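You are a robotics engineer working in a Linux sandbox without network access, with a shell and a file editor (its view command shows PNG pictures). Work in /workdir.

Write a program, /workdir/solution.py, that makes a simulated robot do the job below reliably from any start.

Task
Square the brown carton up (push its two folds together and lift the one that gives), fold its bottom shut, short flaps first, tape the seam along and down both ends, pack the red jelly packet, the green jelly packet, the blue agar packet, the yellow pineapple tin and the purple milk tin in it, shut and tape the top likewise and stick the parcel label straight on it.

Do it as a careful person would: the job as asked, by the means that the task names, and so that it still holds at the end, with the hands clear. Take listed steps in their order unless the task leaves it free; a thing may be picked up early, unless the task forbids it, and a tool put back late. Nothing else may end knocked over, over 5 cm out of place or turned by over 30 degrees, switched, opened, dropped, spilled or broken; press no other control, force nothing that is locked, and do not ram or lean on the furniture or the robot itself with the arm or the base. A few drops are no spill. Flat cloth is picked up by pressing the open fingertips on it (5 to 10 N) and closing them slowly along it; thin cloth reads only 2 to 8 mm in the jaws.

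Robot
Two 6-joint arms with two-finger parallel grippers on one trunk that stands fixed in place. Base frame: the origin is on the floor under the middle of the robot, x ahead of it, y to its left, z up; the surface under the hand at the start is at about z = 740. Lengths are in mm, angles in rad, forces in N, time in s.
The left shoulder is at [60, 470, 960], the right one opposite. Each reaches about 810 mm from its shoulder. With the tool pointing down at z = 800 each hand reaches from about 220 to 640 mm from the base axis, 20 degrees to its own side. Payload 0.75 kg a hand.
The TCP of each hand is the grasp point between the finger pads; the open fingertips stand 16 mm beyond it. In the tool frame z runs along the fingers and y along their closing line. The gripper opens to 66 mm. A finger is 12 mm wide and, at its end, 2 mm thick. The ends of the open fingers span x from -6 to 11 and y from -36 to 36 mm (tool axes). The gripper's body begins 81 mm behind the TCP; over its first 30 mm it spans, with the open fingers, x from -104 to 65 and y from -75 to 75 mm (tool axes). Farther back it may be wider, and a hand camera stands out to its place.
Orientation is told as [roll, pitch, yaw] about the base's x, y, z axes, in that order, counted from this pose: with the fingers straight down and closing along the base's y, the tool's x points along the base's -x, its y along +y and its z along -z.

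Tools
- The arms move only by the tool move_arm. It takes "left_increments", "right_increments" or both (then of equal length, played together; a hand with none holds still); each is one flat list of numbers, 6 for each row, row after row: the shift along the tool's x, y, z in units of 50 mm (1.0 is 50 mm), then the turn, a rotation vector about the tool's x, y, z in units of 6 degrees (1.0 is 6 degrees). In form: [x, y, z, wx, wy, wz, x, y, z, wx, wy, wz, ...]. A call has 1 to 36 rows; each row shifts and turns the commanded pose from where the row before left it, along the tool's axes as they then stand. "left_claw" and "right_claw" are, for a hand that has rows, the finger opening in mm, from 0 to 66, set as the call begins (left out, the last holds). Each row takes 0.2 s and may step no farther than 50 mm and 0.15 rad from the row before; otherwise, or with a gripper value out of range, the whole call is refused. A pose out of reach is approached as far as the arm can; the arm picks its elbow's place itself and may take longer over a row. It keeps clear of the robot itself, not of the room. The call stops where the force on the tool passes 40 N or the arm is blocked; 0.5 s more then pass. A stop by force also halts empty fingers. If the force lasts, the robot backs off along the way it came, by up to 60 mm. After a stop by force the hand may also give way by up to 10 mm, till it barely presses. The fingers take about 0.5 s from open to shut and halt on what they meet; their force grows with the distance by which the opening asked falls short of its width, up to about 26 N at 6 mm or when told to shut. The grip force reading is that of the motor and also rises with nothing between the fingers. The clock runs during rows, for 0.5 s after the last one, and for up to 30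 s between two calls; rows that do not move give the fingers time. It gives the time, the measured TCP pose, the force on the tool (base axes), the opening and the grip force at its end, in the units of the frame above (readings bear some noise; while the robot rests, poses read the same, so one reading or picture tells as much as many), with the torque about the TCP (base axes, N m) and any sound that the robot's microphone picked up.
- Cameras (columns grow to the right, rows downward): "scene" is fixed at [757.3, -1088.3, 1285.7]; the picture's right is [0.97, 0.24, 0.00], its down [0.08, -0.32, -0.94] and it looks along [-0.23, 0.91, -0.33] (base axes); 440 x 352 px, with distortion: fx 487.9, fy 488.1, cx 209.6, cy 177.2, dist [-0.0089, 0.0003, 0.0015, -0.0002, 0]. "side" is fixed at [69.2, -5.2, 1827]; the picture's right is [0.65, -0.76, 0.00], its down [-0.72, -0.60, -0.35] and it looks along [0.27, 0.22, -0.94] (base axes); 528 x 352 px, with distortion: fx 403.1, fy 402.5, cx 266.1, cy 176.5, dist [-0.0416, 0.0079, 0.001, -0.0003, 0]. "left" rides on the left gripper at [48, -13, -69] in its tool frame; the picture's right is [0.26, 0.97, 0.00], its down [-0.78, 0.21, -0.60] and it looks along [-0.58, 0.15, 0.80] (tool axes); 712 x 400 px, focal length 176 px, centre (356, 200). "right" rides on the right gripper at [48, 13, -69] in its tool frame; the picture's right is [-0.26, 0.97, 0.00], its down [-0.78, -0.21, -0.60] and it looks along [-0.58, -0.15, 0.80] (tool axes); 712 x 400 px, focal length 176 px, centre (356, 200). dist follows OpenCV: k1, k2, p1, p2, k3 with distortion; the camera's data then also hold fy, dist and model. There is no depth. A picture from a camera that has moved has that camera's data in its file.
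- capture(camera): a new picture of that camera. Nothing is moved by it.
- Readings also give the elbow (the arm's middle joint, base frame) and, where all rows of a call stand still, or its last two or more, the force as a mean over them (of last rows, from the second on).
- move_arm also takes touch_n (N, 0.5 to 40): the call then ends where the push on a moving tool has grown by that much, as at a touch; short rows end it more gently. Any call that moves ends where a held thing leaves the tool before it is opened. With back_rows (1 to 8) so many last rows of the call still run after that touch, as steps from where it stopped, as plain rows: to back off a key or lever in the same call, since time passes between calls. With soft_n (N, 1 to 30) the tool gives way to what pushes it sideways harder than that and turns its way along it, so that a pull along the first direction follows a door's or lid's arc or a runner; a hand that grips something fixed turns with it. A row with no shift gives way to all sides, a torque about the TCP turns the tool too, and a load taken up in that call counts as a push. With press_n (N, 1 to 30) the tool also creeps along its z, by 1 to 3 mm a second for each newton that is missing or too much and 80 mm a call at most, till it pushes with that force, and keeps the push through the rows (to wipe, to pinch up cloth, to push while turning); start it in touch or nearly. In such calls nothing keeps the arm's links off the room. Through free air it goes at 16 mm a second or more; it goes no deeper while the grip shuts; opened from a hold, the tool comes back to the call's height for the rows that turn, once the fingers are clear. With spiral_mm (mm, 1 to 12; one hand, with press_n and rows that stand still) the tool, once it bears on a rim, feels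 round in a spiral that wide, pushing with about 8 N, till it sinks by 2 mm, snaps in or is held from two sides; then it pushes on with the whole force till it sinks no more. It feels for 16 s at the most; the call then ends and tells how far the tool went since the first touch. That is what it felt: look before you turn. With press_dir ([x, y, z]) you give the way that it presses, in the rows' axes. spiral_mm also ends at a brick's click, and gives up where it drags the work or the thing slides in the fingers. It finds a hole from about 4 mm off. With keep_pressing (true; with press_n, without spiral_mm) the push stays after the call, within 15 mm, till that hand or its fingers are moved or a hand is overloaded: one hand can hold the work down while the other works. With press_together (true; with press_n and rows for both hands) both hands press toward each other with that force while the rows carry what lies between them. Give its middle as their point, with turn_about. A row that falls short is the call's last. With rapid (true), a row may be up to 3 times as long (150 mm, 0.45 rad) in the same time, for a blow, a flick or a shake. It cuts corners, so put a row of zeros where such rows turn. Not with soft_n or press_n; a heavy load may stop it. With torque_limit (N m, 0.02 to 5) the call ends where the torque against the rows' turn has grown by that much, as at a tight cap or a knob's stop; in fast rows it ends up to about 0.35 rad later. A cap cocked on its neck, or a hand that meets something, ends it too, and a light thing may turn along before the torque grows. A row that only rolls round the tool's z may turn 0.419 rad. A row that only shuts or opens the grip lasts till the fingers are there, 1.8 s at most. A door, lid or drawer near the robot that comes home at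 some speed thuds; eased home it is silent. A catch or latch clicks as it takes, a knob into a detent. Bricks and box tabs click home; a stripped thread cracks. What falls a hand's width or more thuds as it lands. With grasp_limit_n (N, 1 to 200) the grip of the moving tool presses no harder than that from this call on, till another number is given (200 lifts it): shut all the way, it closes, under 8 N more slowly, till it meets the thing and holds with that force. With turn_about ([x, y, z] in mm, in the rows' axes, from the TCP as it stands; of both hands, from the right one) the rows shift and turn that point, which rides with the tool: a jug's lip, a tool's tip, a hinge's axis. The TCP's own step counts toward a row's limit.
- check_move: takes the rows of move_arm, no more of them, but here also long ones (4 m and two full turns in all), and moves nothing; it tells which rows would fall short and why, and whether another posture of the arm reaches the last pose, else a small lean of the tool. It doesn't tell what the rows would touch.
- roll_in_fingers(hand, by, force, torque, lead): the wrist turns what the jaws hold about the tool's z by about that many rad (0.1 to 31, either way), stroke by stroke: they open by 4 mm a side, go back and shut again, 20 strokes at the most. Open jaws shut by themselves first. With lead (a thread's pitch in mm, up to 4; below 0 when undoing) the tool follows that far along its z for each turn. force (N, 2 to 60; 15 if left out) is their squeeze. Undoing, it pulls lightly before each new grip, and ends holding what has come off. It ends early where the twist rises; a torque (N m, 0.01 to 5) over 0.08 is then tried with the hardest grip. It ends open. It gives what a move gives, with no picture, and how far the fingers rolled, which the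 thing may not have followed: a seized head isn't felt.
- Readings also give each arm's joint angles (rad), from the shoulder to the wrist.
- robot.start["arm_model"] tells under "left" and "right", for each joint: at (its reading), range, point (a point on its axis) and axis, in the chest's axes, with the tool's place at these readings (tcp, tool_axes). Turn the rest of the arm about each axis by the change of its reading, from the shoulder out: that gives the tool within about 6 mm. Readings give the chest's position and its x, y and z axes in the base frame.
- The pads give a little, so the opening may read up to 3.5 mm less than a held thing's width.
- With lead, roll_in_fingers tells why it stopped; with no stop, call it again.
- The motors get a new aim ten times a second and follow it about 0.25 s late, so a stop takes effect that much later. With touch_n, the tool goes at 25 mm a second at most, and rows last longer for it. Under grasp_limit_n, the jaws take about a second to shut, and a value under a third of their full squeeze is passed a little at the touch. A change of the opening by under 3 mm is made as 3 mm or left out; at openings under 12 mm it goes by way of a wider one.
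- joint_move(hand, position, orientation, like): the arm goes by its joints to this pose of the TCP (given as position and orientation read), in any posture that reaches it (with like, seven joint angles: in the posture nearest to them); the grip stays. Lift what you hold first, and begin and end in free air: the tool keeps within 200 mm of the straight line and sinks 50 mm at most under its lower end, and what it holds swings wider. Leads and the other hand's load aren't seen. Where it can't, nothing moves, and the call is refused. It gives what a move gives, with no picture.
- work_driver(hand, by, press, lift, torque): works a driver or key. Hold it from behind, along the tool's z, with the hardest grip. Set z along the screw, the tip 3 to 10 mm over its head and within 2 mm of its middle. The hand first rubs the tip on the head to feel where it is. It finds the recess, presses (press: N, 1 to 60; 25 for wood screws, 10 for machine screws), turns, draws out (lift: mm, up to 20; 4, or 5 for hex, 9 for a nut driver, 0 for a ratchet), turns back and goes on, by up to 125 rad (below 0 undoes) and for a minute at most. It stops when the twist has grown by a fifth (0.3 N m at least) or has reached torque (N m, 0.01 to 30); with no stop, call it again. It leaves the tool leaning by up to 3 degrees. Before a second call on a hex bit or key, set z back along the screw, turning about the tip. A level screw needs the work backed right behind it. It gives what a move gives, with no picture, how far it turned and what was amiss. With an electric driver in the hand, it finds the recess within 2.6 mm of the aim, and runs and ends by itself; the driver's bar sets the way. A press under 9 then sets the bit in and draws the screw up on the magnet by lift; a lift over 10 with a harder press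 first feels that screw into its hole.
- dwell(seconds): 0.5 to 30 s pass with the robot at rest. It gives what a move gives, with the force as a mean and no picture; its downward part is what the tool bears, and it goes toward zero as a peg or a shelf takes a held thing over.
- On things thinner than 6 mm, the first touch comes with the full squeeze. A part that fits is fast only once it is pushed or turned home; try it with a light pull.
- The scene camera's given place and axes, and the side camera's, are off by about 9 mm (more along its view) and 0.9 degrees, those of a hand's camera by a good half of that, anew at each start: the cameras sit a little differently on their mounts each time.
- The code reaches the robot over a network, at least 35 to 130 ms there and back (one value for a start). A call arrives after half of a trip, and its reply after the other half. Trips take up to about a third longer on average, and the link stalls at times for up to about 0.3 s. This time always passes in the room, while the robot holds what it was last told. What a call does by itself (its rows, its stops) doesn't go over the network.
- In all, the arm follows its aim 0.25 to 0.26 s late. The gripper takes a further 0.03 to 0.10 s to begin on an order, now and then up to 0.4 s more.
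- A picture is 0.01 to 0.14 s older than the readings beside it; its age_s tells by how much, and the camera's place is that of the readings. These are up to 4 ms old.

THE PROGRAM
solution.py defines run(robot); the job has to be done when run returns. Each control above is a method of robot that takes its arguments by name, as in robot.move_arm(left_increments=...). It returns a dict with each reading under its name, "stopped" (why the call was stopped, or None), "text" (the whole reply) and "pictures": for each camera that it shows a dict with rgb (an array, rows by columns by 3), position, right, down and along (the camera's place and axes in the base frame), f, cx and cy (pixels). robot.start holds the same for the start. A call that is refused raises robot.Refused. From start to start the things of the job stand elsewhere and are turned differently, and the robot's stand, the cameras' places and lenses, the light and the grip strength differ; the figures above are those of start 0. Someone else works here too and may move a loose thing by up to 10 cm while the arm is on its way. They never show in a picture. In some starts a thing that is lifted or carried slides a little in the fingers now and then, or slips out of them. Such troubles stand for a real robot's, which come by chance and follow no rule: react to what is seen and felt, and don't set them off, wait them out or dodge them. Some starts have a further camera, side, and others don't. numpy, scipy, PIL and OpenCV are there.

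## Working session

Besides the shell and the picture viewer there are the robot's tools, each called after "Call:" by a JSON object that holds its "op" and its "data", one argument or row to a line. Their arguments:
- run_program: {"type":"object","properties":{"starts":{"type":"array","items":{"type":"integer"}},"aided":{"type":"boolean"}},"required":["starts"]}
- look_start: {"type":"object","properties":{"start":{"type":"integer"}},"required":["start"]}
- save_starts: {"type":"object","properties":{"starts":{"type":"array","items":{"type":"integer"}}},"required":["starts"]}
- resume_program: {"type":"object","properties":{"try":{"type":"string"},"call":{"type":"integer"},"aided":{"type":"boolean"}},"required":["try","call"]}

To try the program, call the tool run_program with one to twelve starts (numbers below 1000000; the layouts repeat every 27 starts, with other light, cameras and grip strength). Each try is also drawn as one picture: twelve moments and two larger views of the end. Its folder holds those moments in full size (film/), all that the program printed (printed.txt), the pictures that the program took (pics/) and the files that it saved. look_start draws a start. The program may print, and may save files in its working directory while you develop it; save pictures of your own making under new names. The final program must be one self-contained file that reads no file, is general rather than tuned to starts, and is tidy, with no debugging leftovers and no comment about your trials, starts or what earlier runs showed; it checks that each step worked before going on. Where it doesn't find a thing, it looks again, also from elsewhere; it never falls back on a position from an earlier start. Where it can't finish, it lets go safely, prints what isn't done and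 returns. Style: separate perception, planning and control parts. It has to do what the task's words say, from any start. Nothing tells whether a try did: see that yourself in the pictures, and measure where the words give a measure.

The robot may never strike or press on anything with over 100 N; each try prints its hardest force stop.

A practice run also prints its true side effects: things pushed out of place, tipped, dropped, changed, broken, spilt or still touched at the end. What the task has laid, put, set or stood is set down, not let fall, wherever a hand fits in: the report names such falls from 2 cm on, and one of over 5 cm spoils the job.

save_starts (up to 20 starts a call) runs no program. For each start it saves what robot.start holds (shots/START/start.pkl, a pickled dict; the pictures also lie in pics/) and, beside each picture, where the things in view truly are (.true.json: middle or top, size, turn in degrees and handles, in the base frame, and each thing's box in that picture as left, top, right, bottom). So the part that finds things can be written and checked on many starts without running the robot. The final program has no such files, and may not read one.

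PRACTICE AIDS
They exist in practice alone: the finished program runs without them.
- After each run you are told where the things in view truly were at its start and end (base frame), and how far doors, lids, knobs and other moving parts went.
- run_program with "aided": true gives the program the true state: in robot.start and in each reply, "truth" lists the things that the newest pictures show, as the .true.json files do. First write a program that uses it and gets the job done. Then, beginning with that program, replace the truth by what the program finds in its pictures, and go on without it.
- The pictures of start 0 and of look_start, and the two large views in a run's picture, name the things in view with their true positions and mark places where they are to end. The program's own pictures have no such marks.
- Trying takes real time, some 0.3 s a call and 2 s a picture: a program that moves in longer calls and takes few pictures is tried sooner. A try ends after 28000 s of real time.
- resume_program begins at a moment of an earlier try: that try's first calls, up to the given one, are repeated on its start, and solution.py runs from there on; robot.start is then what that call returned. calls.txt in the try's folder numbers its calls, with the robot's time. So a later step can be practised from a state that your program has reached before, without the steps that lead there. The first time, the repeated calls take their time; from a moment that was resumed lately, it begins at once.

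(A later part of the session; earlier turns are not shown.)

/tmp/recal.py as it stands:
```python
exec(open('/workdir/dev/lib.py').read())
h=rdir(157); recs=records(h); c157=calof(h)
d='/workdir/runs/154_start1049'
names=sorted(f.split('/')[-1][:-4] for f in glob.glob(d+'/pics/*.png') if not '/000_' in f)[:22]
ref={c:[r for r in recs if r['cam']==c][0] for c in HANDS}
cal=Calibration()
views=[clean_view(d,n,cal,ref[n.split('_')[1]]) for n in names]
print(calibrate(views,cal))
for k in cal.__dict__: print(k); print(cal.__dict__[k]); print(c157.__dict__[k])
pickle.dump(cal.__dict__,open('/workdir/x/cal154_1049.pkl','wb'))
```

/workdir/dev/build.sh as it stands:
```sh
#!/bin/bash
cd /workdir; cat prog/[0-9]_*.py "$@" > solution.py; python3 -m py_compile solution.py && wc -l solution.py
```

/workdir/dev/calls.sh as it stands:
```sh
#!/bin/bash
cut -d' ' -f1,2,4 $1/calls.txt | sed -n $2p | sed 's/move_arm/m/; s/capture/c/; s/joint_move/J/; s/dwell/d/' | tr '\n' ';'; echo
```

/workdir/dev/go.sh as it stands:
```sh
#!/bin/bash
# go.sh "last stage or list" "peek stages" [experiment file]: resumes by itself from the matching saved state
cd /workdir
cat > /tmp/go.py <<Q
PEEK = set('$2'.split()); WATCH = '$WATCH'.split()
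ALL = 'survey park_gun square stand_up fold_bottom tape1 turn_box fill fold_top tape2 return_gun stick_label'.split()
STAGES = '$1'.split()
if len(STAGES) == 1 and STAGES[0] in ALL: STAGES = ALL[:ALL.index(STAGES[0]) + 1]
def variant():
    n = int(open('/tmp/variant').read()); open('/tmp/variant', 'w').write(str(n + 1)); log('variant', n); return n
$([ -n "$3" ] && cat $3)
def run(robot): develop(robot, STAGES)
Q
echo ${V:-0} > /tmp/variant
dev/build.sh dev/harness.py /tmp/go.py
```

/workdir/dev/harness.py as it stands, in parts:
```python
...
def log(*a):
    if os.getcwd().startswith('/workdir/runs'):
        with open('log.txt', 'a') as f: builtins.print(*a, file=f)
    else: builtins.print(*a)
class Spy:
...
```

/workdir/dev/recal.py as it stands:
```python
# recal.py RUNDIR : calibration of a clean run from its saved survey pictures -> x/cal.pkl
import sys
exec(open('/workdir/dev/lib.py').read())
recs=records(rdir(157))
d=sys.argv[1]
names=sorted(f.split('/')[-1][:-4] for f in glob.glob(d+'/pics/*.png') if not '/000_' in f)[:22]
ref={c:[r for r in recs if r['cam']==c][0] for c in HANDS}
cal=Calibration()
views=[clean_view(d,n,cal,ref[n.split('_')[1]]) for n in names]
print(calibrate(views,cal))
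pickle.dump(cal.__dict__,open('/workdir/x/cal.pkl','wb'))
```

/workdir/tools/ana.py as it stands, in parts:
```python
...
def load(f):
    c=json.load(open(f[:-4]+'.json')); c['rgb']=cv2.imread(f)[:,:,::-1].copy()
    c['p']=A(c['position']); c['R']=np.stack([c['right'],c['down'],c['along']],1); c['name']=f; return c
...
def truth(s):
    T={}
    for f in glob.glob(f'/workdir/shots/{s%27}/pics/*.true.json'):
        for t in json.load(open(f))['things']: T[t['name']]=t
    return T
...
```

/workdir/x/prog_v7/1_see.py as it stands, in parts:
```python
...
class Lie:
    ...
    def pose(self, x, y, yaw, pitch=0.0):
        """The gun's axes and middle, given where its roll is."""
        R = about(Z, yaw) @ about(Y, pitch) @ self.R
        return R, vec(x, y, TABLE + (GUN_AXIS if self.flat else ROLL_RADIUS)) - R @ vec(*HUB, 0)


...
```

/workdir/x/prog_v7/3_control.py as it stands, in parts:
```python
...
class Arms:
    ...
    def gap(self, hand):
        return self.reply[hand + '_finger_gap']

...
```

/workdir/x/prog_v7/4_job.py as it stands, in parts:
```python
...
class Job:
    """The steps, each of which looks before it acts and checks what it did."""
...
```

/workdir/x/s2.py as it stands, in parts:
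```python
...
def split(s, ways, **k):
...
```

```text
truly, at the start (base frame, mm): brown carton middle [483.0, 33.0, 742.0], turned -91.0 degrees; red jelly packet middle [393.0, 280.0, 755.0], turned -98.0 degrees; brown carton inside top [443.0, 34.0, 818.0], turned -91.0 degrees; green jelly packet middle [465.0, 260.0, 755.0], turned -90.0 degrees; blue agar packet middle [460.0, 371.0, 752.0], turned -89.0 degrees; yellow pineapple tin middle [370.0, 400.0, 758.0], turned -107.0 degrees; purple milk tin middle [435.0, -427.0, 757.0], turned -86.0 degrees; parcel label middle [596.0, 315.0, 815.0], turned -115.0 degrees; brown carton back bottom flap middle [397.0, -116.0, 751.0], turned to 0.0 degrees (shut 90.0, open 0.0); brown carton front bottom flap middle [399.0, 34.0, 742.0], turned to 0.0 degrees (shut 90.0, open 0.0); brown carton left bottom flap middle [403.0, 64.0, 748.0], turned to 0.0 degrees (shut 90.0, open 0.0); brown carton right bottom flap middle [401.0, -146.0, 744.0], turned to -0.0 degrees (shut 90.0, open 0.0); brown carton back wall middle [481.0, -117.0, 751.0], turned to 178.0 degrees (shut 90.0, open 0.0); brown carton left wall middle [483.0, 64.0, 748.0], turned to 2.0 degrees (shut 90.0, open 0.0); brown carton right wall middle [481.0, -147.0, 744.0], turned to 2.0 degrees (shut 90.0, open 0.0); brown carton back top flap middle [565.0, -117.0, 751.0], turned to 0.0 degrees (shut 90.0, open 0.0)
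truly, at the end (base frame, mm): brown carton middle [466.0, 45.0, 787.0], turned -54.0 degrees; brown carton inside top [404.0, -1.0, 748.0], turned -54.0 degrees; green jelly packet middle [410.0, -75.0, 762.0], turned -57.0 degrees; blue agar packet middle [346.0, 31.0, 759.0], turned -55.0 degrees; yellow pineapple tin middle [399.0, 72.0, 765.0], turned -85.0 degrees; purple milk tin middle [422.0, 19.0, 760.0], turned -97.0 degrees; parcel label middle [384.0, -23.0, 835.0], turned -145.0 degrees; red tape gun middle [495.0, -318.0, 769.0], turned 10.0 degrees; label feeder middle [620.0, 304.0, 777.0], turned -115.0 degrees; brown carton left top flap middle [367.0, 53.0, 829.0], turned to 90.0 degrees (shut 90.0, open 0.0); brown carton right top flap middle [445.0, -60.0, 829.0], turned to 90.0 degrees (shut 90.0, open 0.0); brown carton left wall middle [343.0, 83.0, 787.0], turned to 87.4 degrees (shut 90.0, open 0.0); brown carton right wall middle [469.0, -90.0, 787.0], turned to 87.4 degrees (shut 90.0, open 0.0); brown carton front top flap middle [435.0, 22.0, 833.0], turned to 90.3 degrees (shut 90.0, open 0.0); brown carton back top flap middle [377.0, -29.0, 833.0], turned to 90.3 degrees (shut 90.0, open 0.0); brown carton back wall middle [346.0, -51.0, 787.0], turned to 92.6 degrees (shut 90.0, open 0.0)
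truly, parts that move: brown carton back bottom flap turns from 90 (shut) to 0 (open) degrees: 0 at the start, 0 to 90.6 on the way, 90 at the end; brown carton front bottom flap turns from 90 (shut) to 0 (open) degrees: 0 at the start, 0 to 90.6 on the way, 90.1 at the end; brown carton left bottom flap turns from 90 (shut) to 0 (open) degrees: 0 at the start, -1.4 to 172 on the way, 89.7 at the end; brown carton right bottom flap turns from 90 (shut) to 0 (open) degrees: -0 at the start, -0.6 to 172 on the way, 89.7 at the end; brown carton back wall turns from 90 (shut) to 0 (open) degrees: 178 at the start, 45 to 178 on the way, 92.6 at the end; brown carton left wall turns from 90 (shut) to 0 (open) degrees: 2 at the start, 2 to 135 on the way, 87.4 at the end; brown carton right wall turns from 90 (shut) to 0 (open) degrees: 2 at the start, 2 to 135 on the way, 87.4 at the end; brown carton back top flap turns from 90 (shut) to 0 (open) degrees: 0 at the start, -79.9 to 90.3 on the way, 90.3 at the end
The box is packed, taped and labelled.

start 1066: the program ran to its end; ended at 934 s after 392 calls; force stops 0; side effects: none; picture: runs/174_start1066/film.png
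truly, at the start (base frame, mm): brown carton middle [436.0, 137.0, 742.0], turned -117.0 degrees; red jelly packet middle [330.0, 400.0, 755.0], turned -103.0 degrees; brown carton inside top [401.0, 155.0, 818.0], turned -117.0 degrees; green jelly packet middle [414.0, 395.0, 755.0], turned -94.0 degrees; blue agar packet middle [437.0, 513.0, 752.0], turned -77.0 degrees; yellow pineapple tin middle [344.0, 551.0, 758.0], turned -109.0 degrees; purple milk tin middle [359.0, -288.0, 757.0], turned -69.0 degrees; parcel label middle [538.0, 421.0, 815.0], turned -88.0 degrees; brown carton back bottom flap middle [294.0, 41.0, 751.0], turned to 0.0 degrees (shut 90.0, open 0.0); brown carton right bottom flap middle [284.0, 12.0, 744.0], turned to -0.0 degrees (shut 90.0, open 0.0); brown carton back wall middle [369.0, 3.0, 751.0], turned to 178.0 degrees (shut 90.0, open 0.0); brown carton right wall middle [355.0, -24.0, 744.0], turned to 2.0 degrees (shut 90.0, open 0.0); brown carton front bottom flap middle [361.0, 174.0, 742.0], turned to 0.0 degrees (shut 90.0, open 0.0); brown carton back top flap middle [444.0, -35.0, 751.0], turned to 0.0 degrees (shut 90.0, open 0.0); brown carton left bottom flap middle [378.0, 200.0, 748.0], turned to 0.0 degrees (shut 90.0, open 0.0); brown carton right top flap middle [427.0, -60.0, 744.0], turned to -0.0 degrees (shut 90.0, open 0.0)
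truly, at the end (base frame, mm): red jelly packet middle [467.0, 0.0, 762.0], turned -54.0 degrees; brown carton inside top [400.0, 26.0, 748.0], turned -53.0 degrees; green jelly packet middle [406.0, -48.0, 762.0], turned -54.0 degrees; blue agar packet middle [339.0, 57.0, 759.0], turned -51.0 degrees; yellow pineapple tin middle [392.0, 102.0, 765.0], turned -83.0 degrees; purple milk tin middle [412.0, 39.0, 762.0], turned -102.0 degrees; parcel label middle [378.0, 8.0, 835.0], turned -142.0 degrees; label feeder middle [564.0, 421.0, 777.0], turned -88.0 degrees; red tape gun middle [443.0, -182.0, 769.0], turned 7.0 degrees; brown carton left top flap middle [362.0, 79.0, 829.0], turned to 90.0 degrees (shut 90.0, open 0.0); brown carton left wall middle [337.0, 108.0, 787.0], turned to 87.4 degrees (shut 90.0, open 0.0); brown carton front top flap middle [431.0, 49.0, 833.0], turned to 90.3 degrees (shut 90.0, open 0.0); brown carton right top flap middle [443.0, -32.0, 829.0], turned to 90.0 degrees (shut 90.0, open 0.0); brown carton right wall middle [467.0, -62.0, 787.0], turned to 87.4 degrees (shut 90.0, open 0.0); brown carton left bottom flap middle [362.0, 79.0, 745.0], turned to 89.7 degrees (shut 90.0, open 0.0); brown carton back top flap middle [373.0, -3.0, 833.0], turned to 90.3 degrees (shut 90.0, open 0.0)
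truly, parts that move: brown carton back bottom flap turns from 90 (shut) to 0 (open) degrees: 0 at the start, -1.5 to 90.6 on the way, 90 at the end; brown carton right bottom flap turns from 90 (shut) to 0 (open) degrees: -0 at the start, -2.5 to 172 on the way, 89.7 at the end; brown carton back wall turns from 90 (shut) to 0 (open) degrees: 178 at the start, 45 to 178 on the way, 92.6 at the end; brown carton right wall turns from 90 (shut) to 0 (open) degrees: 2 at the start, 2 to 135 on the way, 87.4 at the end; brown carton front bottom flap turns from 90 (shut) to 0 (open) degrees: 0 at the start, -1.4 to 90.5 on the way, 90 at the end; brown carton back top flap turns from 90 (shut) to 0 (open) degrees: 0 at the start, -79.7 to 90.3 on the way, 90.3 at the end; brown carton left bottom flap turns from 90 (shut) to 0 (open) degrees: 0 at the start, -1.5 to 172 on the way, 89.7 at the end; brown carton right top flap turns from 90 (shut) to 0 (open) degrees: -0 at the start, -79.5 to 113.8 on the way, 90 at the end
The box is packed, taped and labelled.

start 1067: the program ran to its end; ended at 877 s after 363 calls; force stops 0; side effects: none; picture: runs/174_start1067/film.png
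truly, at the start (base frame, mm): brown carton middle [503.0, 132.0, 742.0], turned -97.0 degrees; red jelly packet middle [356.0, 375.0, 755.0], turned -89.0 degrees; brown carton inside top [464.0, 136.0, 818.0], turned -97.0 degrees; green jelly packet middle [440.0, 334.0, 755.0], turned -95.0 degrees; blue agar packet middle [464.0, 470.0, 752.0], turned -95.0 degrees; yellow pineapple tin middle [394.0, 461.0, 758.0], turned -103.0 degrees; purple milk tin middle [453.0, -332.0, 757.0], turned -107.0 degrees; parcel label middle [626.0, 399.0, 815.0], turned -99.0 degrees; brown carton back bottom flap middle [403.0, -7.0, 751.0], turned to 0.0 degrees (shut 90.0, open 0.0); brown carton back wall middle [486.0, -17.0, 751.0], turned to 178.0 degrees (shut 90.0, open 0.0); brown carton front bottom flap middle [420.0, 141.0, 742.0], turned to 0.0 degrees (shut 90.0, open 0.0); brown carton left bottom flap middle [427.0, 171.0, 748.0], turned to 0.0 degrees (shut 90.0, open 0.0); brown carton back top flap middle [569.0, -27.0, 751.0], turned to 0.0 degrees (shut 90.0, open 0.0); brown carton left wall middle [507.0, 162.0, 748.0], turned to 2.0 degrees (shut 90.0, open 0.0); red tape gun middle [510.0, -215.0, 769.0], turned 10.0 degrees; brown carton front top flap middle [587.0, 122.0, 742.0], turned to 0.0 degrees (shut 90.0, open 0.0)
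truly, at the end (base frame, mm): brown carton middle [449.0, 83.0, 787.0], turned -51.0 degrees; red jelly packet middle [455.0, 13.0, 762.0], turned -52.0 degrees; brown carton inside top [390.0, 35.0, 748.0], turned -51.0 degrees; green jelly packet middle [397.0, -36.0, 762.0], turned -52.0 degrees; blue agar packet middle [327.0, 64.0, 759.0], turned -50.0 degrees; yellow pineapple tin middle [378.0, 113.0, 765.0], turned -81.0 degrees; purple milk tin middle [396.0, 52.0, 767.0], turned -64.0 degrees; parcel label middle [372.0, 14.0, 835.0], turned -141.0 degrees; red tape gun middle [487.0, -219.0, 769.0], turned 9.0 degrees; label feeder middle [652.0, 395.0, 777.0], turned -99.0 degrees; brown carton left top flap middle [350.0, 86.0, 829.0], turned to 90.0 degrees (shut 90.0, open 0.0); brown carton left wall middle [324.0, 115.0, 787.0], turned to 87.5 degrees (shut 90.0, open 0.0); brown carton front top flap middle [420.0, 59.0, 833.0], turned to 90.3 degrees (shut 90.0, open 0.0); brown carton right top flap middle [434.0, -22.0, 829.0], turned to 90.0 degrees (shut 90.0, open 0.0); brown carton right wall middle [459.0, -51.0, 787.0], turned to 87.5 degrees (shut 90.0, open 0.0); brown carton left bottom flap middle [350.0, 86.0, 745.0], turned to 89.7 degrees (shut 90.0, open 0.0)
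truly, parts that move: brown carton back bottom flap turns from 90 (shut) to 0 (open) degrees: 0 at the start, -1.5 to 90.5 on the way, 90 at the end; brown carton back wall turns from 90 (shut) to 0 (open) degrees: 178 at the start, 45 to 178 on the way, 92.5 at the end; brown carton front bottom flap turns from 90 (shut) to 0 (open) degrees: 0 at the start, -1.4 to 90.5 on the way, 90.1 at the end; brown carton left bottom flap turns from 90 (shut) to 0 (open) degrees: 0 at the start, -1.8 to 172 on the way, 89.7 at the end; brown carton back top flap turns from 90 (shut) to 0 (open) degrees: 0 at the start, -79.5 to 90.3 on the way, 90.3 at the end; brown carton left wall turns from 90 (shut) to 0 (open) degrees: 2 at the start, 2 to 135 on the way, 87.5 at the end; brown carton front top flap turns from 90 (shut) to 0 (open) degrees: 0 at the start, -74.3 to 90.5 on the way, 90.3 at the end; brown carton left top flap turns from 90 (shut) to 0 (open) degrees: 0 at the start, -71.9 to 113.4 on the way, 90 at the end
The box is packed, taped and labelled.

start 1068: the program ran to its end; ended at 1265 s after 496 calls; force stops 0; side effects: none; picture: runs/174_start1068/film.png
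truly, at the start (base frame, mm): brown carton middle [445.0, 183.0, 742.0], turned -124.0 degrees; red jelly packet middle [324.0, 436.0, 755.0], turned -102.0 degrees; brown carton inside top [412.0, 206.0, 818.0], turned -124.0 degrees; green jelly packet middle [408.0, 388.0, 755.0], turned -86.0 degrees; blue agar packet middle [427.0, 555.0, 752.0], turned -80.0 degrees; yellow pineapple tin middle [337.0, 532.0, 758.0], turned -67.0 degrees; purple milk tin middle [359.0, -303.0, 757.0], turned -93.0 degrees; parcel label middle [524.0, 481.0, 815.0], turned -108.0 degrees; brown carton right bottom flap middle [277.0, 79.0, 744.0], turned to -0.0 degrees (shut 90.0, open 0.0); brown carton back wall middle [361.0, 59.0, 751.0], turned to 178.0 degrees (shut 90.0, open 0.0); brown carton back bottom flap middle [291.0, 107.0, 751.0], turned to 0.0 degrees (shut 90.0, open 0.0); brown carton back top flap middle [430.0, 12.0, 751.0], turned to 0.0 degrees (shut 90.0, open 0.0); brown carton front bottom flap middle [376.0, 230.0, 742.0], turned to 0.0 degrees (shut 90.0, open 0.0); red tape gun middle [460.0, -165.0, 769.0], turned 10.0 degrees; brown carton left bottom flap middle [396.0, 253.0, 748.0], turned to 0.0 degrees (shut 90.0, open 0.0); brown carton left wall middle [462.0, 208.0, 748.0], turned to 2.0 degrees (shut 90.0, open 0.0)
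truly, at the end (base frame, mm): brown carton middle [451.0, 77.0, 787.0], turned -52.0 degrees; red jelly packet middle [460.0, 5.0, 762.0], turned -55.0 degrees; green jelly packet middle [399.0, -43.0, 762.0], turned -55.0 degrees; blue agar packet middle [328.0, 57.0, 759.0], turned -50.0 degrees; yellow pineapple tin middle [378.0, 105.0, 765.0], turned -43.0 degrees; purple milk tin middle [400.0, 43.0, 762.0], turned -82.0 degrees; parcel label middle [370.0, 7.0, 835.0], turned -141.0 degrees; label feeder middle [549.0, 473.0, 777.0], turned -108.0 degrees; red tape gun middle [435.0, -187.0, 769.0], turned 11.0 degrees; brown carton left top flap middle [352.0, 81.0, 829.0], turned to 90.0 degrees (shut 90.0, open 0.0); brown carton left wall middle [327.0, 110.0, 787.0], turned to 87.4 degrees (shut 90.0, open 0.0); brown carton front top flap middle [421.0, 53.0, 833.0], turned to 90.3 degrees (shut 90.0, open 0.0); brown carton right top flap middle [435.0, -29.0, 829.0], turned to 90.0 degrees (shut 90.0, open 0.0); brown carton right wall middle [459.0, -57.0, 787.0], turned to 87.4 degrees (shut 90.0, open 0.0); brown carton left bottom flap middle [352.0, 81.0, 745.0], turned to 89.7 degrees (shut 90.0, open 0.0); brown carton back top flap middle [365.0, 0.0, 833.0], turned to 90.3 degrees (shut 90.0, open 0.0)
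truly, parts that move: brown carton right bottom flap turns from 90 (shut) to 0 (open) degrees: -0 at the start, -1.6 to 172 on the way, 89.7 at the end; brown carton back wall turns from 90 (shut) to 0 (open) degrees: 178 at the start, 45 to 178 on the way, 92.6 at the end; brown carton back bottom flap turns from 90 (shut) to 0 (open) degrees: 0 at the start, -1.5 to 90.7 on the way, 90 at the end; brown carton back top flap turns from 90 (shut) to 0 (open) degrees: 0 at the start, -78.9 to 90.3 on the way, 90.3 at the end; brown carton front bottom flap turns from 90 (shut) to 0 (open) degrees: 0 at the start, -1.4 to 90.6 on the way, 90.1 at the end; brown carton left bottom flap turns from 90 (shut) to 0 (open) degrees: 0 at the start, -1.4 to 172 on the way, 89.7 at the end; brown carton left wall turns from 90 (shut) to 0 (open) degrees: 2 at the start, 2 to 135 on the way, 87.4 at the end; brown carton left top flap turns from 90 (shut) to 0 (open) degrees: 0 at the start, -73.5 to 115.3 on the way, 90 at the end
The box is packed, taped and labelled.

start 1069: the program ran to its end; ended at 913 s after 391 calls; force stops 0; side effects: none; picture: runs/174_start1069/film.png
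truly, at the start (base frame, mm): brown carton middle [457.0, 63.0, 742.0], turned -92.0 degrees; red jelly packet middle [325.0, 286.0, 755.0], turned -85.0 degrees; brown carton inside top [418.0, 64.0, 818.0], turned -92.0 degrees; green jelly packet middle [406.0, 285.0, 755.0], turned -99.0 degrees; blue agar packet middle [421.0, 435.0, 752.0], turned -120.0 degrees; yellow pineapple tin middle [304.0, 443.0, 758.0], turned -89.0 degrees; purple milk tin middle [347.0, -398.0, 757.0], turned -109.0 degrees; parcel label middle [537.0, 374.0, 815.0], turned -75.0 degrees; brown carton back bottom flap middle [369.0, -85.0, 751.0], turned to 0.0 degrees (shut 90.0, open 0.0); brown carton front bottom flap middle [373.0, 65.0, 742.0], turned to 0.0 degrees (shut 90.0, open 0.0); brown carton left bottom flap middle [378.0, 95.0, 748.0], turned to 0.0 degrees (shut 90.0, open 0.0); brown carton right bottom flap middle [372.0, -115.0, 744.0], turned to -0.0 degrees (shut 90.0, open 0.0); label feeder middle [562.0, 381.0, 777.0], turned -75.0 degrees; brown carton back wall middle [452.0, -87.0, 751.0], turned to 178.0 degrees (shut 90.0, open 0.0); brown carton left wall middle [458.0, 93.0, 748.0], turned to 2.0 degrees (shut 90.0, open 0.0); brown carton right wall middle [452.0, -117.0, 744.0], turned to 2.0 degrees (shut 90.0, open 0.0)
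truly, at the end (base frame, mm): brown carton middle [449.0, 77.0, 787.0], turned -51.0 degrees; red jelly packet middle [457.0, 1.0, 762.0], turned -53.0 degrees; brown carton inside top [389.0, 28.0, 748.0], turned -51.0 degrees; green jelly packet middle [397.0, -41.0, 762.0], turned -52.0 degrees; blue agar packet middle [324.0, 54.0, 759.0], turned -47.0 degrees; yellow pineapple tin middle [376.0, 103.0, 765.0], turned -66.0 degrees; purple milk tin middle [402.0, 44.0, 762.0], turned -113.0 degrees; parcel label middle [371.0, 10.0, 835.0], turned -140.0 degrees; red tape gun middle [450.0, -268.0, 769.0], turned 10.0 degrees; label feeder middle [562.0, 381.0, 777.0], turned -75.0 degrees; brown carton left top flap middle [349.0, 80.0, 829.0], turned to 90.0 degrees (shut 90.0, open 0.0); brown carton left wall middle [323.0, 108.0, 787.0], turned to 87.5 degrees (shut 90.0, open 0.0); brown carton front top flap middle [419.0, 53.0, 833.0], turned to 90.3 degrees (shut 90.0, open 0.0); brown carton right top flap middle [434.0, -28.0, 829.0], turned to 90.0 degrees (shut 90.0, open 0.0); brown carton right wall middle [459.0, -57.0, 787.0], turned to 87.5 degrees (shut 90.0, open 0.0); brown carton left bottom flap middle [349.0, 80.0, 745.0], turned to 89.7 degrees (shut 90.0, open 0.0)
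truly, parts that move: brown carton back bottom flap turns from 90 (shut) to 0 (open) degrees: 0 at the start, 0 to 90.6 on the way, 90 at the end; brown carton front bottom flap turns from 90 (shut) to 0 (open) degrees: 0 at the start, 0 to 90.5 on the way, 90 at the end; brown carton left bottom flap turns from 90 (shut) to 0 (open) degrees: 0 at the start, -1.2 to 172 on the way, 89.7 at the end; brown carton right bottom flap turns from 90 (shut) to 0 (open) degrees: -0 at the start, -1.6 to 172 on the way, 89.7 at the end; brown carton back wall turns from 90 (shut) to 0 (open) degrees: 178 at the start, 45 to 178 on the way, 92.5 at the end; brown carton left wall turns from 90 (shut) to 0 (open) degrees: 2 at the start, 2 to 135 on the way, 87.5 at the end; brown carton right wall turns from 90 (shut) to 0 (open) degrees: 2 at the start, 2 to 135 on the way, 87.5 at the end; brown carton back top flap turns from 90 (shut) to 0 (open) degrees: 0 at the start, -79.6 to 90.3 on the way, 90.3 at the end
The box is packed, taped and labelled.

start 1070: the program ran to its end; ended at 920 s after 371 calls; force stops 0; side effects: none; picture: runs/174_start1070/film.png
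truly, at the start (base frame, mm): brown carton middle [448.0, 168.0, 742.0], turned -100.0 degrees; red jelly packet middle [298.0, 417.0, 755.0], turned -104.0 degrees; brown carton inside top [409.0, 175.0, 818.0], turned -100.0 degrees; green jelly packet middle [393.0, 399.0, 755.0], turned -89.0 degrees; blue agar packet middle [416.0, 523.0, 752.0], turned -105.0 degrees; yellow pineapple tin middle [336.0, 528.0, 758.0], turned -67.0 degrees; purple milk tin middle [347.0, -293.0, 757.0], turned -88.0 degrees; parcel label middle [531.0, 457.0, 815.0], turned -76.0 degrees; brown carton back bottom flap middle [341.0, 35.0, 751.0], turned to 0.0 degrees (shut 90.0, open 0.0); brown carton right bottom flap middle [340.0, 4.0, 744.0], turned to -0.0 degrees (shut 90.0, open 0.0); brown carton back wall middle [423.0, 21.0, 751.0], turned to 178.0 degrees (shut 90.0, open 0.0); brown carton front bottom flap middle [366.0, 182.0, 742.0], turned to 0.0 degrees (shut 90.0, open 0.0); brown carton left bottom flap middle [375.0, 212.0, 748.0], turned to 0.0 degrees (shut 90.0, open 0.0); brown carton back top flap middle [506.0, 7.0, 751.0], turned to 0.0 degrees (shut 90.0, open 0.0); brown carton left wall middle [453.0, 198.0, 748.0], turned to 2.0 degrees (shut 90.0, open 0.0); red tape gun middle [460.0, -165.0, 769.0], turned 10.0 degrees
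truly, at the end (base frame, mm): brown carton middle [461.0, 45.0, 787.0], turned -53.0 degrees; red jelly packet middle [465.0, -26.0, 762.0], turned -53.0 degrees; green jelly packet middle [404.0, -72.0, 762.0], turned -56.0 degrees; blue agar packet middle [338.0, 31.0, 759.0], turned -52.0 degrees; yellow pineapple tin middle [389.0, 75.0, 765.0], turned -42.0 degrees; purple milk tin middle [414.0, 15.0, 762.0], turned -101.0 degrees; parcel label middle [381.0, -19.0, 835.0], turned -142.0 degrees; label feeder middle [556.0, 463.0, 777.0], turned -76.0 degrees; red tape gun middle [445.0, -180.0, 769.0], turned 10.0 degrees; brown carton right top flap middle [442.0, -59.0, 829.0], turned to 90.0 degrees (shut 90.0, open 0.0); brown carton right wall middle [465.0, -89.0, 787.0], turned to 87.4 degrees (shut 90.0, open 0.0); brown carton left top flap middle [362.0, 53.0, 829.0], turned to 90.0 degrees (shut 90.0, open 0.0); brown carton left wall middle [338.0, 82.0, 787.0], turned to 87.4 degrees (shut 90.0, open 0.0); brown carton back top flap middle [373.0, -29.0, 833.0], turned to 90.3 degrees (shut 90.0, open 0.0); brown carton front top flap middle [431.0, 22.0, 833.0], turned to 90.3 degrees (shut 90.0, open 0.0); brown carton back wall middle [342.0, -52.0, 787.0], turned to 92.6 degrees (shut 90.0, open 0.0)
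truly, parts that move: brown carton back bottom flap turns from 90 (shut) to 0 (open) degrees: 0 at the start, 0 to 90.6 on the way, 90 at the end; brown carton right bottom flap turns from 90 (shut) to 0 (open) degrees: -0 at the start, -0.9 to 172 on the way, 89.7 at the end; brown carton back wall turns from 90 (shut) to 0 (open) degrees: 178 at the start, 45 to 178 on the way, 92.6 at the end; brown carton front bottom flap turns from 90 (shut) to 0 (open) degrees: 0 at the start, 0 to 90.6 on the way, 90.1 at the end; brown carton left bottom flap turns from 90 (shut) to 0 (open) degrees: 0 at the start, -0.9 to 172 on the way, 89.7 at the end; brown carton back top flap turns from 90 (shut) to 0 (open) degrees: 0 at the start, -80.6 to 90.3 on the way, 90.3 at the end; brown carton left wall turns from 90 (shut) to 0 (open) degrees: 2 at the start, 2 to 135 on the way, 87.4 at the end; brown carton left top flap turns from 90 (shut) to 0 (open) degrees: 0 at the start, -73.3 to 117.1 on the way, 90 at the end
The box is packed, taped and labelled.

start 1071: the program ran to its end; ended at 973 s after 419 calls; force stops 0; side effects: none; picture: runs/174_start1071/film.png
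truly, at the start (base frame, mm): red jelly packet middle [362.0, 437.0, 755.0], turned -110.0 degrees; brown carton inside top [460.0, 198.0, 818.0], turned -111.0 degrees; green jelly packet middle [448.0, 412.0, 755.0], turned -86.0 degrees; blue agar packet middle [477.0, 529.0, 752.0], turned -67.0 degrees; yellow pineapple tin middle [351.0, 531.0, 758.0], turned -106.0 degrees; purple milk tin middle [423.0, -285.0, 757.0], turned -108.0 degrees; parcel label middle [577.0, 463.0, 815.0], turned -76.0 degrees; brown carton right bottom flap middle [357.0, 44.0, 744.0], turned to -0.0 degrees (shut 90.0, open 0.0); brown carton back bottom flap middle [364.0, 74.0, 751.0], turned to 0.0 degrees (shut 90.0, open 0.0); brown carton right wall middle [431.0, 15.0, 744.0], turned to 2.0 degrees (shut 90.0, open 0.0); brown carton back wall middle [442.0, 44.0, 751.0], turned to 178.0 degrees (shut 90.0, open 0.0); brown carton right top flap middle [506.0, -14.0, 744.0], turned to -0.0 degrees (shut 90.0, open 0.0); brown carton back top flap middle [521.0, 13.0, 751.0], turned to 0.0 degrees (shut 90.0, open 0.0); brown carton left bottom flap middle [433.0, 240.0, 748.0], turned to 0.0 degrees (shut 90.0, open 0.0); brown carton front bottom flap middle [419.0, 214.0, 742.0], turned to 0.0 degrees (shut 90.0, open 0.0); label feeder middle [603.0, 469.0, 777.0], turned -76.0 degrees
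truly, at the end (base frame, mm): brown carton middle [455.0, 69.0, 787.0], turned -51.0 degrees; red jelly packet middle [458.0, -5.0, 762.0], turned -52.0 degrees; brown carton inside top [395.0, 21.0, 748.0], turned -51.0 degrees; green jelly packet middle [402.0, -53.0, 762.0], turned -54.0 degrees; blue agar packet middle [330.0, 49.0, 759.0], turned -52.0 degrees; yellow pineapple tin middle [386.0, 98.0, 765.0], turned -84.0 degrees; purple milk tin middle [409.0, 37.0, 760.0], turned -136.0 degrees; parcel label middle [376.0, 1.0, 835.0], turned -141.0 degrees; label feeder middle [603.0, 469.0, 777.0], turned -76.0 degrees; red tape gun middle [497.0, -182.0, 769.0], turned 10.0 degrees; brown carton left top flap middle [355.0, 73.0, 829.0], turned to 90.0 degrees (shut 90.0, open 0.0); brown carton left wall middle [330.0, 102.0, 787.0], turned to 87.5 degrees (shut 90.0, open 0.0); brown carton front top flap middle [425.0, 45.0, 833.0], turned to 90.3 degrees (shut 90.0, open 0.0); brown carton right top flap middle [439.0, -36.0, 829.0], turned to 90.0 degrees (shut 90.0, open 0.0); brown carton right wall middle [463.0, -65.0, 787.0], turned to 87.5 degrees (shut 90.0, open 0.0); brown carton back top flap middle [369.0, -8.0, 833.0], turned to 90.3 degrees (shut 90.0, open 0.0)
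truly, parts that move: brown carton right bottom flap turns from 90 (shut) to 0 (open) degrees: -0 at the start, -0.7 to 172 on the way, 89.7 at the end; brown carton back bottom flap turns from 90 (shut) to 0 (open) degrees: 0 at the start, -1.5 to 90.5 on the way, 90 at the end; brown carton right wall turns from 90 (shut) to 0 (open) degrees: 2 at the start, 2 to 135 on the way, 87.5 at the end; brown carton back wall turns from 90 (shut) to 0 (open) degrees: 178 at the start, 45 to 178 on the way, 92.5 at the end; brown carton right top flap turns from 90 (shut) to 0 (open) degrees: -0 at the start, -79.4 to 117.3 on the way, 90 at the end; brown carton back top flap turns from 90 (shut) to 0 (open) degrees: 0 at the start, -79.5 to 90.3 on the way, 90.3 at the end; brown carton left bottom flap turns from 90 (shut) to 0 (open) degrees: 0 at the start, -0.8 to 172 on the way, 89.7 at the end; brown carton front bottom flap turns from 90 (shut) to 0 (open) degrees: 0 at the start, -1.4 to 90.5 on the way, 90 at the end
The box is packed, taped and labelled.

start 1072: the program ran to its end; ended at 946 s after 391 calls; force stops 0; side effects: none; picture: runs/174_start1072/film.png
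truly, at the start (base frame, mm): brown carton middle [451.0, 76.0, 742.0], turned -104.0 degrees; red jelly packet middle [333.0, 326.0, 755.0], turned -85.0 degrees; brown carton inside top [412.0, 86.0, 818.0], turned -104.0 degrees; green jelly packet middle [413.0, 301.0, 755.0], turned -93.0 degrees; blue agar packet middle [392.0, 436.0, 752.0], turned -84.0 degrees; yellow pineapple tin middle [299.0, 446.0, 758.0], turned -85.0 degrees; purple milk tin middle [395.0, -381.0, 757.0], turned -87.0 degrees; parcel label middle [514.0, 364.0, 815.0], turned -79.0 degrees; label feeder middle [539.0, 369.0, 777.0], turned -79.0 degrees; brown carton left bottom flap middle [380.0, 125.0, 748.0], turned to 0.0 degrees (shut 90.0, open 0.0); brown carton front bottom flap middle [369.0, 96.0, 742.0], turned to 0.0 degrees (shut 90.0, open 0.0); brown carton left wall middle [458.0, 106.0, 748.0], turned to 2.0 degrees (shut 90.0, open 0.0); red tape gun middle [460.0, -265.0, 769.0], turned 10.0 degrees; brown carton left top flap middle [536.0, 87.0, 748.0], turned to 0.0 degrees (shut 90.0, open 0.0)
truly, at the end (base frame, mm): brown carton middle [456.0, 77.0, 787.0], turned -51.0 degrees; red jelly packet middle [466.0, 4.0, 762.0], turned -51.0 degrees; brown carton inside top [397.0, 28.0, 748.0], turned -51.0 degrees; green jelly packet middle [410.0, -40.0, 762.0], turned 133.0 degrees; blue agar packet middle [335.0, 57.0, 759.0], turned -51.0 degrees; yellow pineapple tin middle [388.0, 106.0, 765.0], turned -62.0 degrees; purple milk tin middle [412.0, 45.0, 760.0], turned -55.0 degrees; parcel label middle [378.0, 7.0, 835.0], turned -141.0 degrees; label feeder middle [539.0, 369.0, 777.0], turned -79.0 degrees; red tape gun middle [447.0, -265.0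, 769.0], turned 10.0 degrees; brown carton left top flap middle [357.0, 79.0, 829.0], turned to 90.0 degrees (shut 90.0, open 0.0); brown carton left wall middle [331.0, 108.0, 787.0], turned to 87.4 degrees (shut 90.0, open 0.0); brown carton front top flap middle [427.0, 52.0, 833.0], turned to 90.3 degrees (shut 90.0, open 0.0); brown carton right top flap middle [441.0, -29.0, 829.0], turned to 90.0 degrees (shut 90.0, open 0.0); brown carton right wall middle [467.0, -57.0, 787.0], turned to 87.4 degrees (shut 90.0, open 0.0); brown carton back top flap middle [371.0, -2.0, 833.0], turned to 90.3 degrees (shut 90.0, open 0.0)
truly, parts that move: brown carton left bottom flap turns from 90 (shut) to 0 (open) degrees: 0 at the start, -0.9 to 172 on the way, 89.7 at the end; brown carton front bottom flap turns from 90 (shut) to 0 (open) degrees: 0 at the start, 0 to 90.5 on the way, 90.1 at the end; brown carton left wall turns from 90 (shut) to 0 (open) degrees: 2 at the start, 2 to 135 on the way, 87.4 at the end; brown carton left top flap turns from 90 (shut) to 0 (open) degrees: 0 at the start, -73.7 to 114.7 on the way, 90 at the end; brown carton front top flap turns from 90 (shut) to 0 (open) degrees: 0 at the start, -74.5 to 90.5 on the way, 90.3 at the end; brown carton right top flap turns from 90 (shut) to 0 (open) degrees: -0 at the start, -78.7 to 115.7 on the way, 90 at the end; brown carton right wall turns from 90 (shut) to 0 (open) degrees: 2 at the start, 2 to 90.5 on the way, 87.4 at the end; brown carton back top flap turns from 90 (shut) to 0 (open) degrees: 0 at the start, -80 to 90.3 on the way, 90.3 at the end
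The box is packed, taped and labelled.

start 1073: the program ran to its end; ended at 1064 s after 483 calls; force stops 0; side effects: none; picture: runs/174_start1073/film.png
truly, at the start (base frame, mm): brown carton middle [475.0, 131.0, 742.0], turned -102.0 degrees; red jelly packet middle [341.0, 387.0, 755.0], turned -102.0 degrees; brown carton inside top [437.0, 140.0, 818.0], turned -102.0 degrees; green jelly packet middle [415.0, 360.0, 755.0], turned -90.0 degrees; blue agar packet middle [426.0, 471.0, 752.0], turned -73.0 degrees; yellow pineapple tin middle [315.0, 492.0, 758.0], turned -105.0 degrees; purple milk tin middle [404.0, -343.0, 757.0], turned -108.0 degrees; parcel label middle [552.0, 423.0, 815.0], turned -100.0 degrees; label feeder middle [578.0, 418.0, 777.0], turned -100.0 degrees; brown carton left bottom flap middle [404.0, 178.0, 748.0], turned to 0.0 degrees (shut 90.0, open 0.0); brown carton front bottom flap middle [393.0, 149.0, 742.0], turned to 0.0 degrees (shut 90.0, open 0.0); brown carton left wall middle [482.0, 161.0, 748.0], turned to 2.0 degrees (shut 90.0, open 0.0); red tape gun middle [460.0, -215.0, 769.0], turned 10.0 degrees; brown carton left top flap middle [560.0, 143.0, 748.0], turned to 0.0 degrees (shut 90.0, open 0.0); brown carton front top flap middle [557.0, 113.0, 742.0], turned to 0.0 degrees (shut 90.0, open 0.0)
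truly, at the end (base frame, mm): brown carton middle [454.0, 50.0, 787.0], turned -53.0 degrees; red jelly packet middle [460.0, -22.0, 762.0], turned -56.0 degrees; brown carton inside top [393.0, 4.0, 748.0], turned -53.0 degrees; green jelly packet middle [399.0, -67.0, 762.0], turned -55.0 degrees; blue agar packet middle [331.0, 33.0, 759.0], turned -51.0 degrees; yellow pineapple tin middle [384.0, 79.0, 765.0], turned -82.0 degrees; purple milk tin middle [412.0, 23.0, 760.0], turned -93.0 degrees; parcel label middle [369.0, -16.0, 835.0], turned -143.0 degrees; label feeder middle [578.0, 418.0, 777.0], turned -100.0 degrees; red tape gun middle [449.0, -217.0, 769.0], turned 10.0 degrees; brown carton right top flap middle [435.0, -55.0, 829.0], turned to 90.0 degrees (shut 90.0, open 0.0); brown carton left top flap middle [354.0, 56.0, 829.0], turned to 90.0 degrees (shut 90.0, open 0.0); brown carton right wall middle [460.0, -84.0, 787.0], turned to 87.4 degrees (shut 90.0, open 0.0); brown carton left wall middle [330.0, 86.0, 787.0], turned to 87.4 degrees (shut 90.0, open 0.0); brown carton front top flap middle [423.0, 27.0, 833.0], turned to 90.3 degrees (shut 90.0, open 0.0); brown carton back top flap middle [366.0, -25.0, 833.0], turned to 90.3 degrees (shut 90.0, open 0.0)
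truly, parts that move: brown carton left bottom flap turns from 90 (shut) to 0 (open) degrees: 0 at the start, -1.4 to 172 on the way, 89.7 at the end; brown carton front bottom flap turns from 90 (shut) to 0 (open) degrees: 0 at the start, -1.4 to 90.5 on the way, 90.1 at the end; brown carton left wall turns from 90 (shut) to 0 (open) degrees: 2 at the start, 2 to 135 on the way, 87.4 at the end; brown carton left top flap turns from 90 (shut) to 0 (open) degrees: 0 at the start, -71.3 to 115 on the way, 90 at the end; brown carton front top flap turns from 90 (shut) to 0 (open) degrees: 0 at the start, -73.8 to 90.5 on the way, 90.3 at the end; brown carton back bottom flap turns from 90 (shut) to 0 (open) degrees: 0 at the start, -1.5 to 90.6 on the way, 90 at the end; brown carton right wall turns from 90 (shut) to 0 (open) degrees: 2 at the start, 2 to 135 on the way, 87.4 at the end; brown carton back top flap turns from 90 (shut) to 0 (open) degrees: 0 at the start, -80.1 to 90.3 on the way, 90.3 at the end
The box is packed, taped and labelled.
```

View /workdir/runs/174_start1063/film.png

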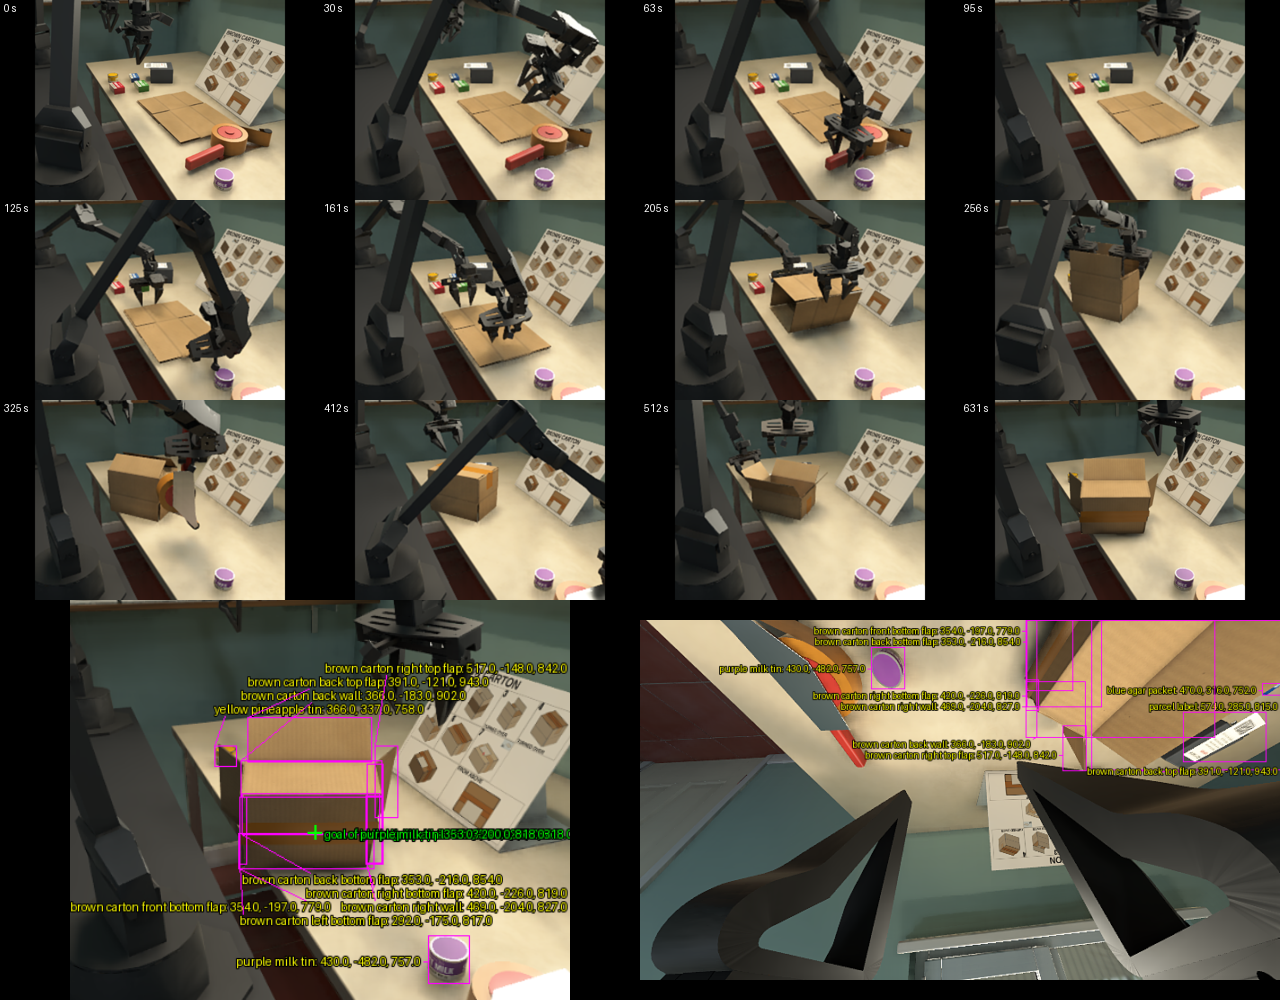

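```bash
cd /workdir; dev/calls.sh runs/174_start1063 170,282; echo; dev/calls.sh runs/174_start1065 165,215; ls runs/174_start1063/pics/*.png | sed 's/.*\///; s/.png//' | tail -50 | tr '\n' ' '
```

```text
170 410.1 m;171 411.6 m;172 412.8 m;173 417.4 m;174 417.4 c;175 417.5 c;176 419.6 m;177 419.7 c;178 419.8 c;179 422.6 m;180 428.2 m;181 432.0 m;182 433.2 m;183 441.1 m;184 443.7 m;185 445.1 m;186 447.5 m;187 449.6 m;188 452.1 m;189 452.2 c;190 452.4 c;191 457.7 m;192 458.9 m;193 463.4 m;194 467.6 m;195 468.9 m;196 471.3 m;197 472.3 m;198 476.6 m;199 476.6 c;200 476.8 c;201 485.0 m;202 490.9 m;203 492.9 m;204 496.9 m;205 502.7 m;206 504.7 m;207 507.1 m;208 507.2 c;209 507.3 c;210 509.9 m;211 510.0 c;212 512.5 m;213 515.4 m;214 518.2 m;215 520.4 m;216 522.4 m;217 522.5 c;218 526.2 m;219 528.0 m;220 529.2 m;221 531.5 m;222 533.7 m;223 533.7 c;224 536.3 m;225 536.4 c;226 539.2 m;227 542.1 m;228 547.9 m;229 549.7 m;230 551.3 m;231 553.0 J;232 557.0 m;233 559.2 J;234 562.0 m;235 562.1 c;236 564.8 m;237 564.9 c;238 565.1 c;239 567.0 m;240 567.0 c;241 567.1 c;242 569.0 m;243 569.0 c;244 569.1 c;245 571.8 m;246 571.8 c;247 571.9 c;248 573.8 m;249 573.8 c;250 573.9 c;251 575.8 m;252 575.9 c;253 575.9 c;254 583.5 m;255 583.6 c;256 585.9 m;257 588.8 m;258 591.2 m;259 593.7 m;260 597.3 m;261 597.4 c;262 601.2 m;263 603.5 m;264 604.8 m;265 607.0 m;266 609.1 m;267 609.2 c;268 611.7 m;269 611.8 c;270 614.4 m;271 614.5 c;272 617.0 m;273 617.3 c;274 620.1 m;275 620.2 c;276 622.6 m;277 622.7 c;278 624.9 m;279 626.5 m;280 627.8 J;281 629.4 m;282 631.1 J;

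165 391.7 c;166 396.7 m;167 397.9 m;168 401.9 m;169 406.1 m;170 407.3 m;171 409.4 m;172 410.4 m;173 414.6 m;174 414.7 c;175 414.8 c;176 422.2 m;177 428.1 m;178 430.1 m;179 434.1 m;180 439.9 m;181 442.1 m;182 444.6 m;183 444.7 c;184 444.8 c;185 447.8 m;186 447.9 c;187 450.1 m;188 453.0 m;189 455.6 m;190 457.6 m;191 459.6 m;192 459.7 c;193 464.0 m;194 465.8 m;195 467.0 m;196 469.3 m;197 471.5 m;198 471.6 c;199 474.6 m;200 474.7 c;201 477.0 m;202 480.2 m;203 483.0 m;204 485.2 m;205 486.6 m;206 486.7 c;207 490.9 m;208 493.0 m;209 494.2 m;210 496.4 m;211 498.9 m;212 499.0 c;213 502.2 m;214 502.3 c;215 504.8 m;
098_left 099_right 106_left 108_right 126_left 127_right 145_left 146_right 155_left 156_right 164_left 165_right 167_right 178_left 180_left 210_left 211_right 213_left 214_right 226_left 227_right 237_left 238_right 247_left 248_right 250_left 257_right 263_left 265_left 276_left 278_left 279_right 281_left 282_right 284_left 285_right 288_left 289_right 291_left 292_right 294_left 295_right 297_left 303_right 310_left 312_left 314_left 316_left 318_left 320_left 
```

```bash
cd /workdir && python3 - <<'E'
import cv2,numpy as np
d='/workdir/runs/174_start1063/pics/'
n='263_left 265_left 276_left 278_left 282_right 294_left 297_left 303_right 310_left'.split()
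ims=[]
for k in n:
    im=cv2.resize(cv2.imread(d+k+'.png'),None,fx=0.7,fy=0.7); cv2.putText(im,k,(5,20),0,0.7,(0,255,0),2); ims.append(im)
cv2.imwrite('/workdir/view/m.png',np.vstack([np.hstack(ims[i:i+3]) for i in range(0,9,3)]))
E
```

```text
(no output)
```

View /workdir/view/m.png

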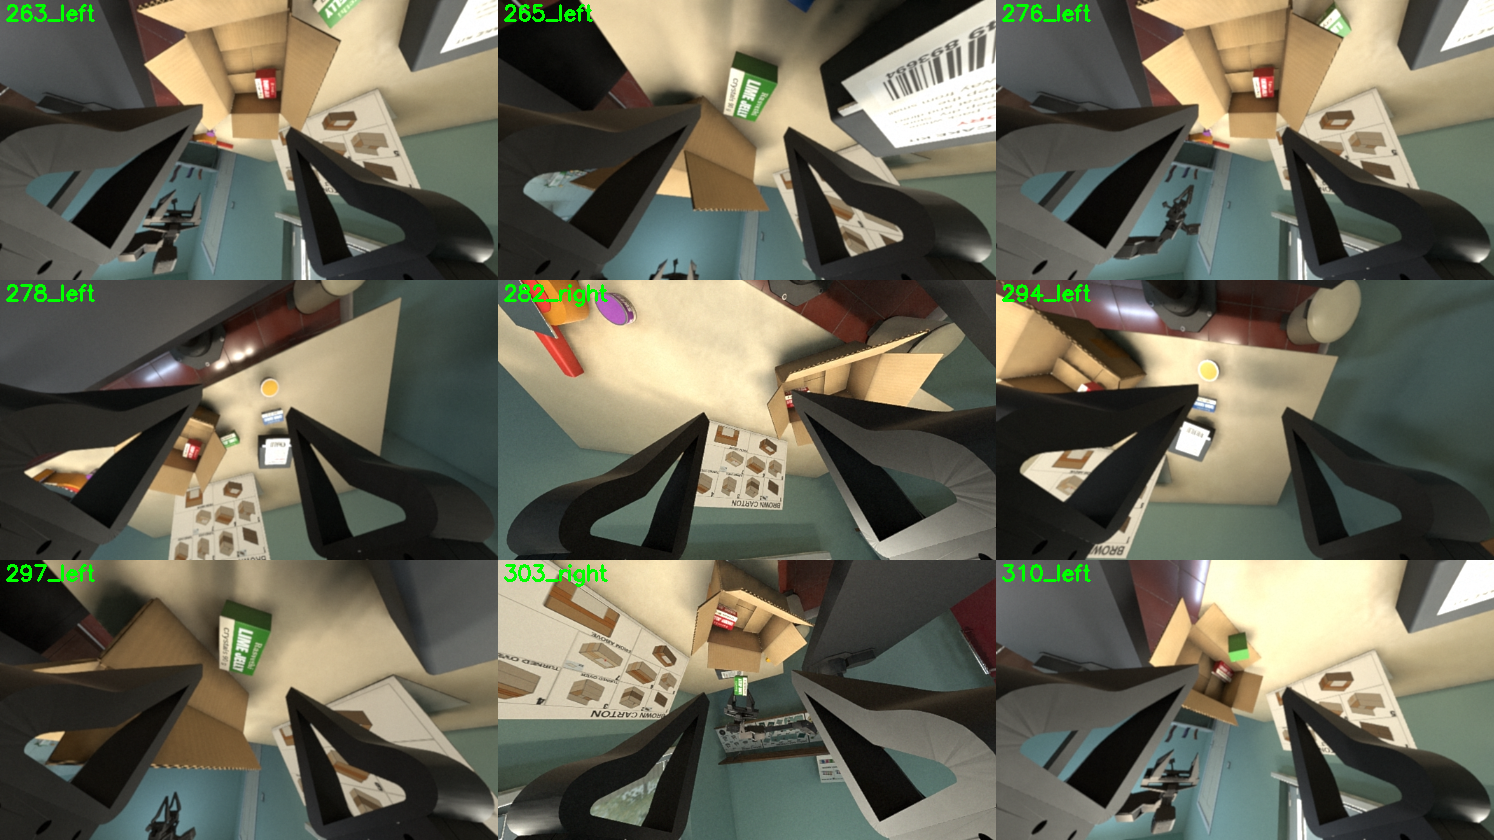

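```bash
cd /workdir && python3 - <<'E'
import cv2,numpy as np
d='/workdir/runs/174_start1063/pics/'
im=cv2.imread(d+'303_right.png')[0:300,220:520]
cv2.imwrite('/workdir/view/m.png',cv2.resize(im,None,fx=2.5,fy=2.5,interpolation=cv2.INTER_CUBIC))
E
python3 dev/recal.py runs/174_start1063; cat > x/probe2.py <<'E'
def develop(robot, stages):
    R = Spy(robot); job = Job(R); R.tag = 'p'
    job.calibration.__dict__.update(pickle.load(open('/workdir/x/cal.pkl', 'rb')))
    P = job.arms.pose('left'); log('left', P.p, 'z', P.R[:, 2] * 100, 'x', P.R[:, 0] * 100, job.arms.gap('left'))
    for cam in ('scene', 'left', 'right'):
        R.capture(camera=cam)
    for n, t in R.truth.items():
        if 'green' in n or n in ('brown carton inside', 'brown carton'): log(n, {k: v for k, v in t.items() if k not in ('box', 'name')})
E
dev/go.sh survey "" x/probe2.py
```

```text
Spot(x=np.float64(520.3021034624971), y=np.float64(-22.720311941509234), yaw=np.float64(-86.63587715369306))
2729 solution.py
```

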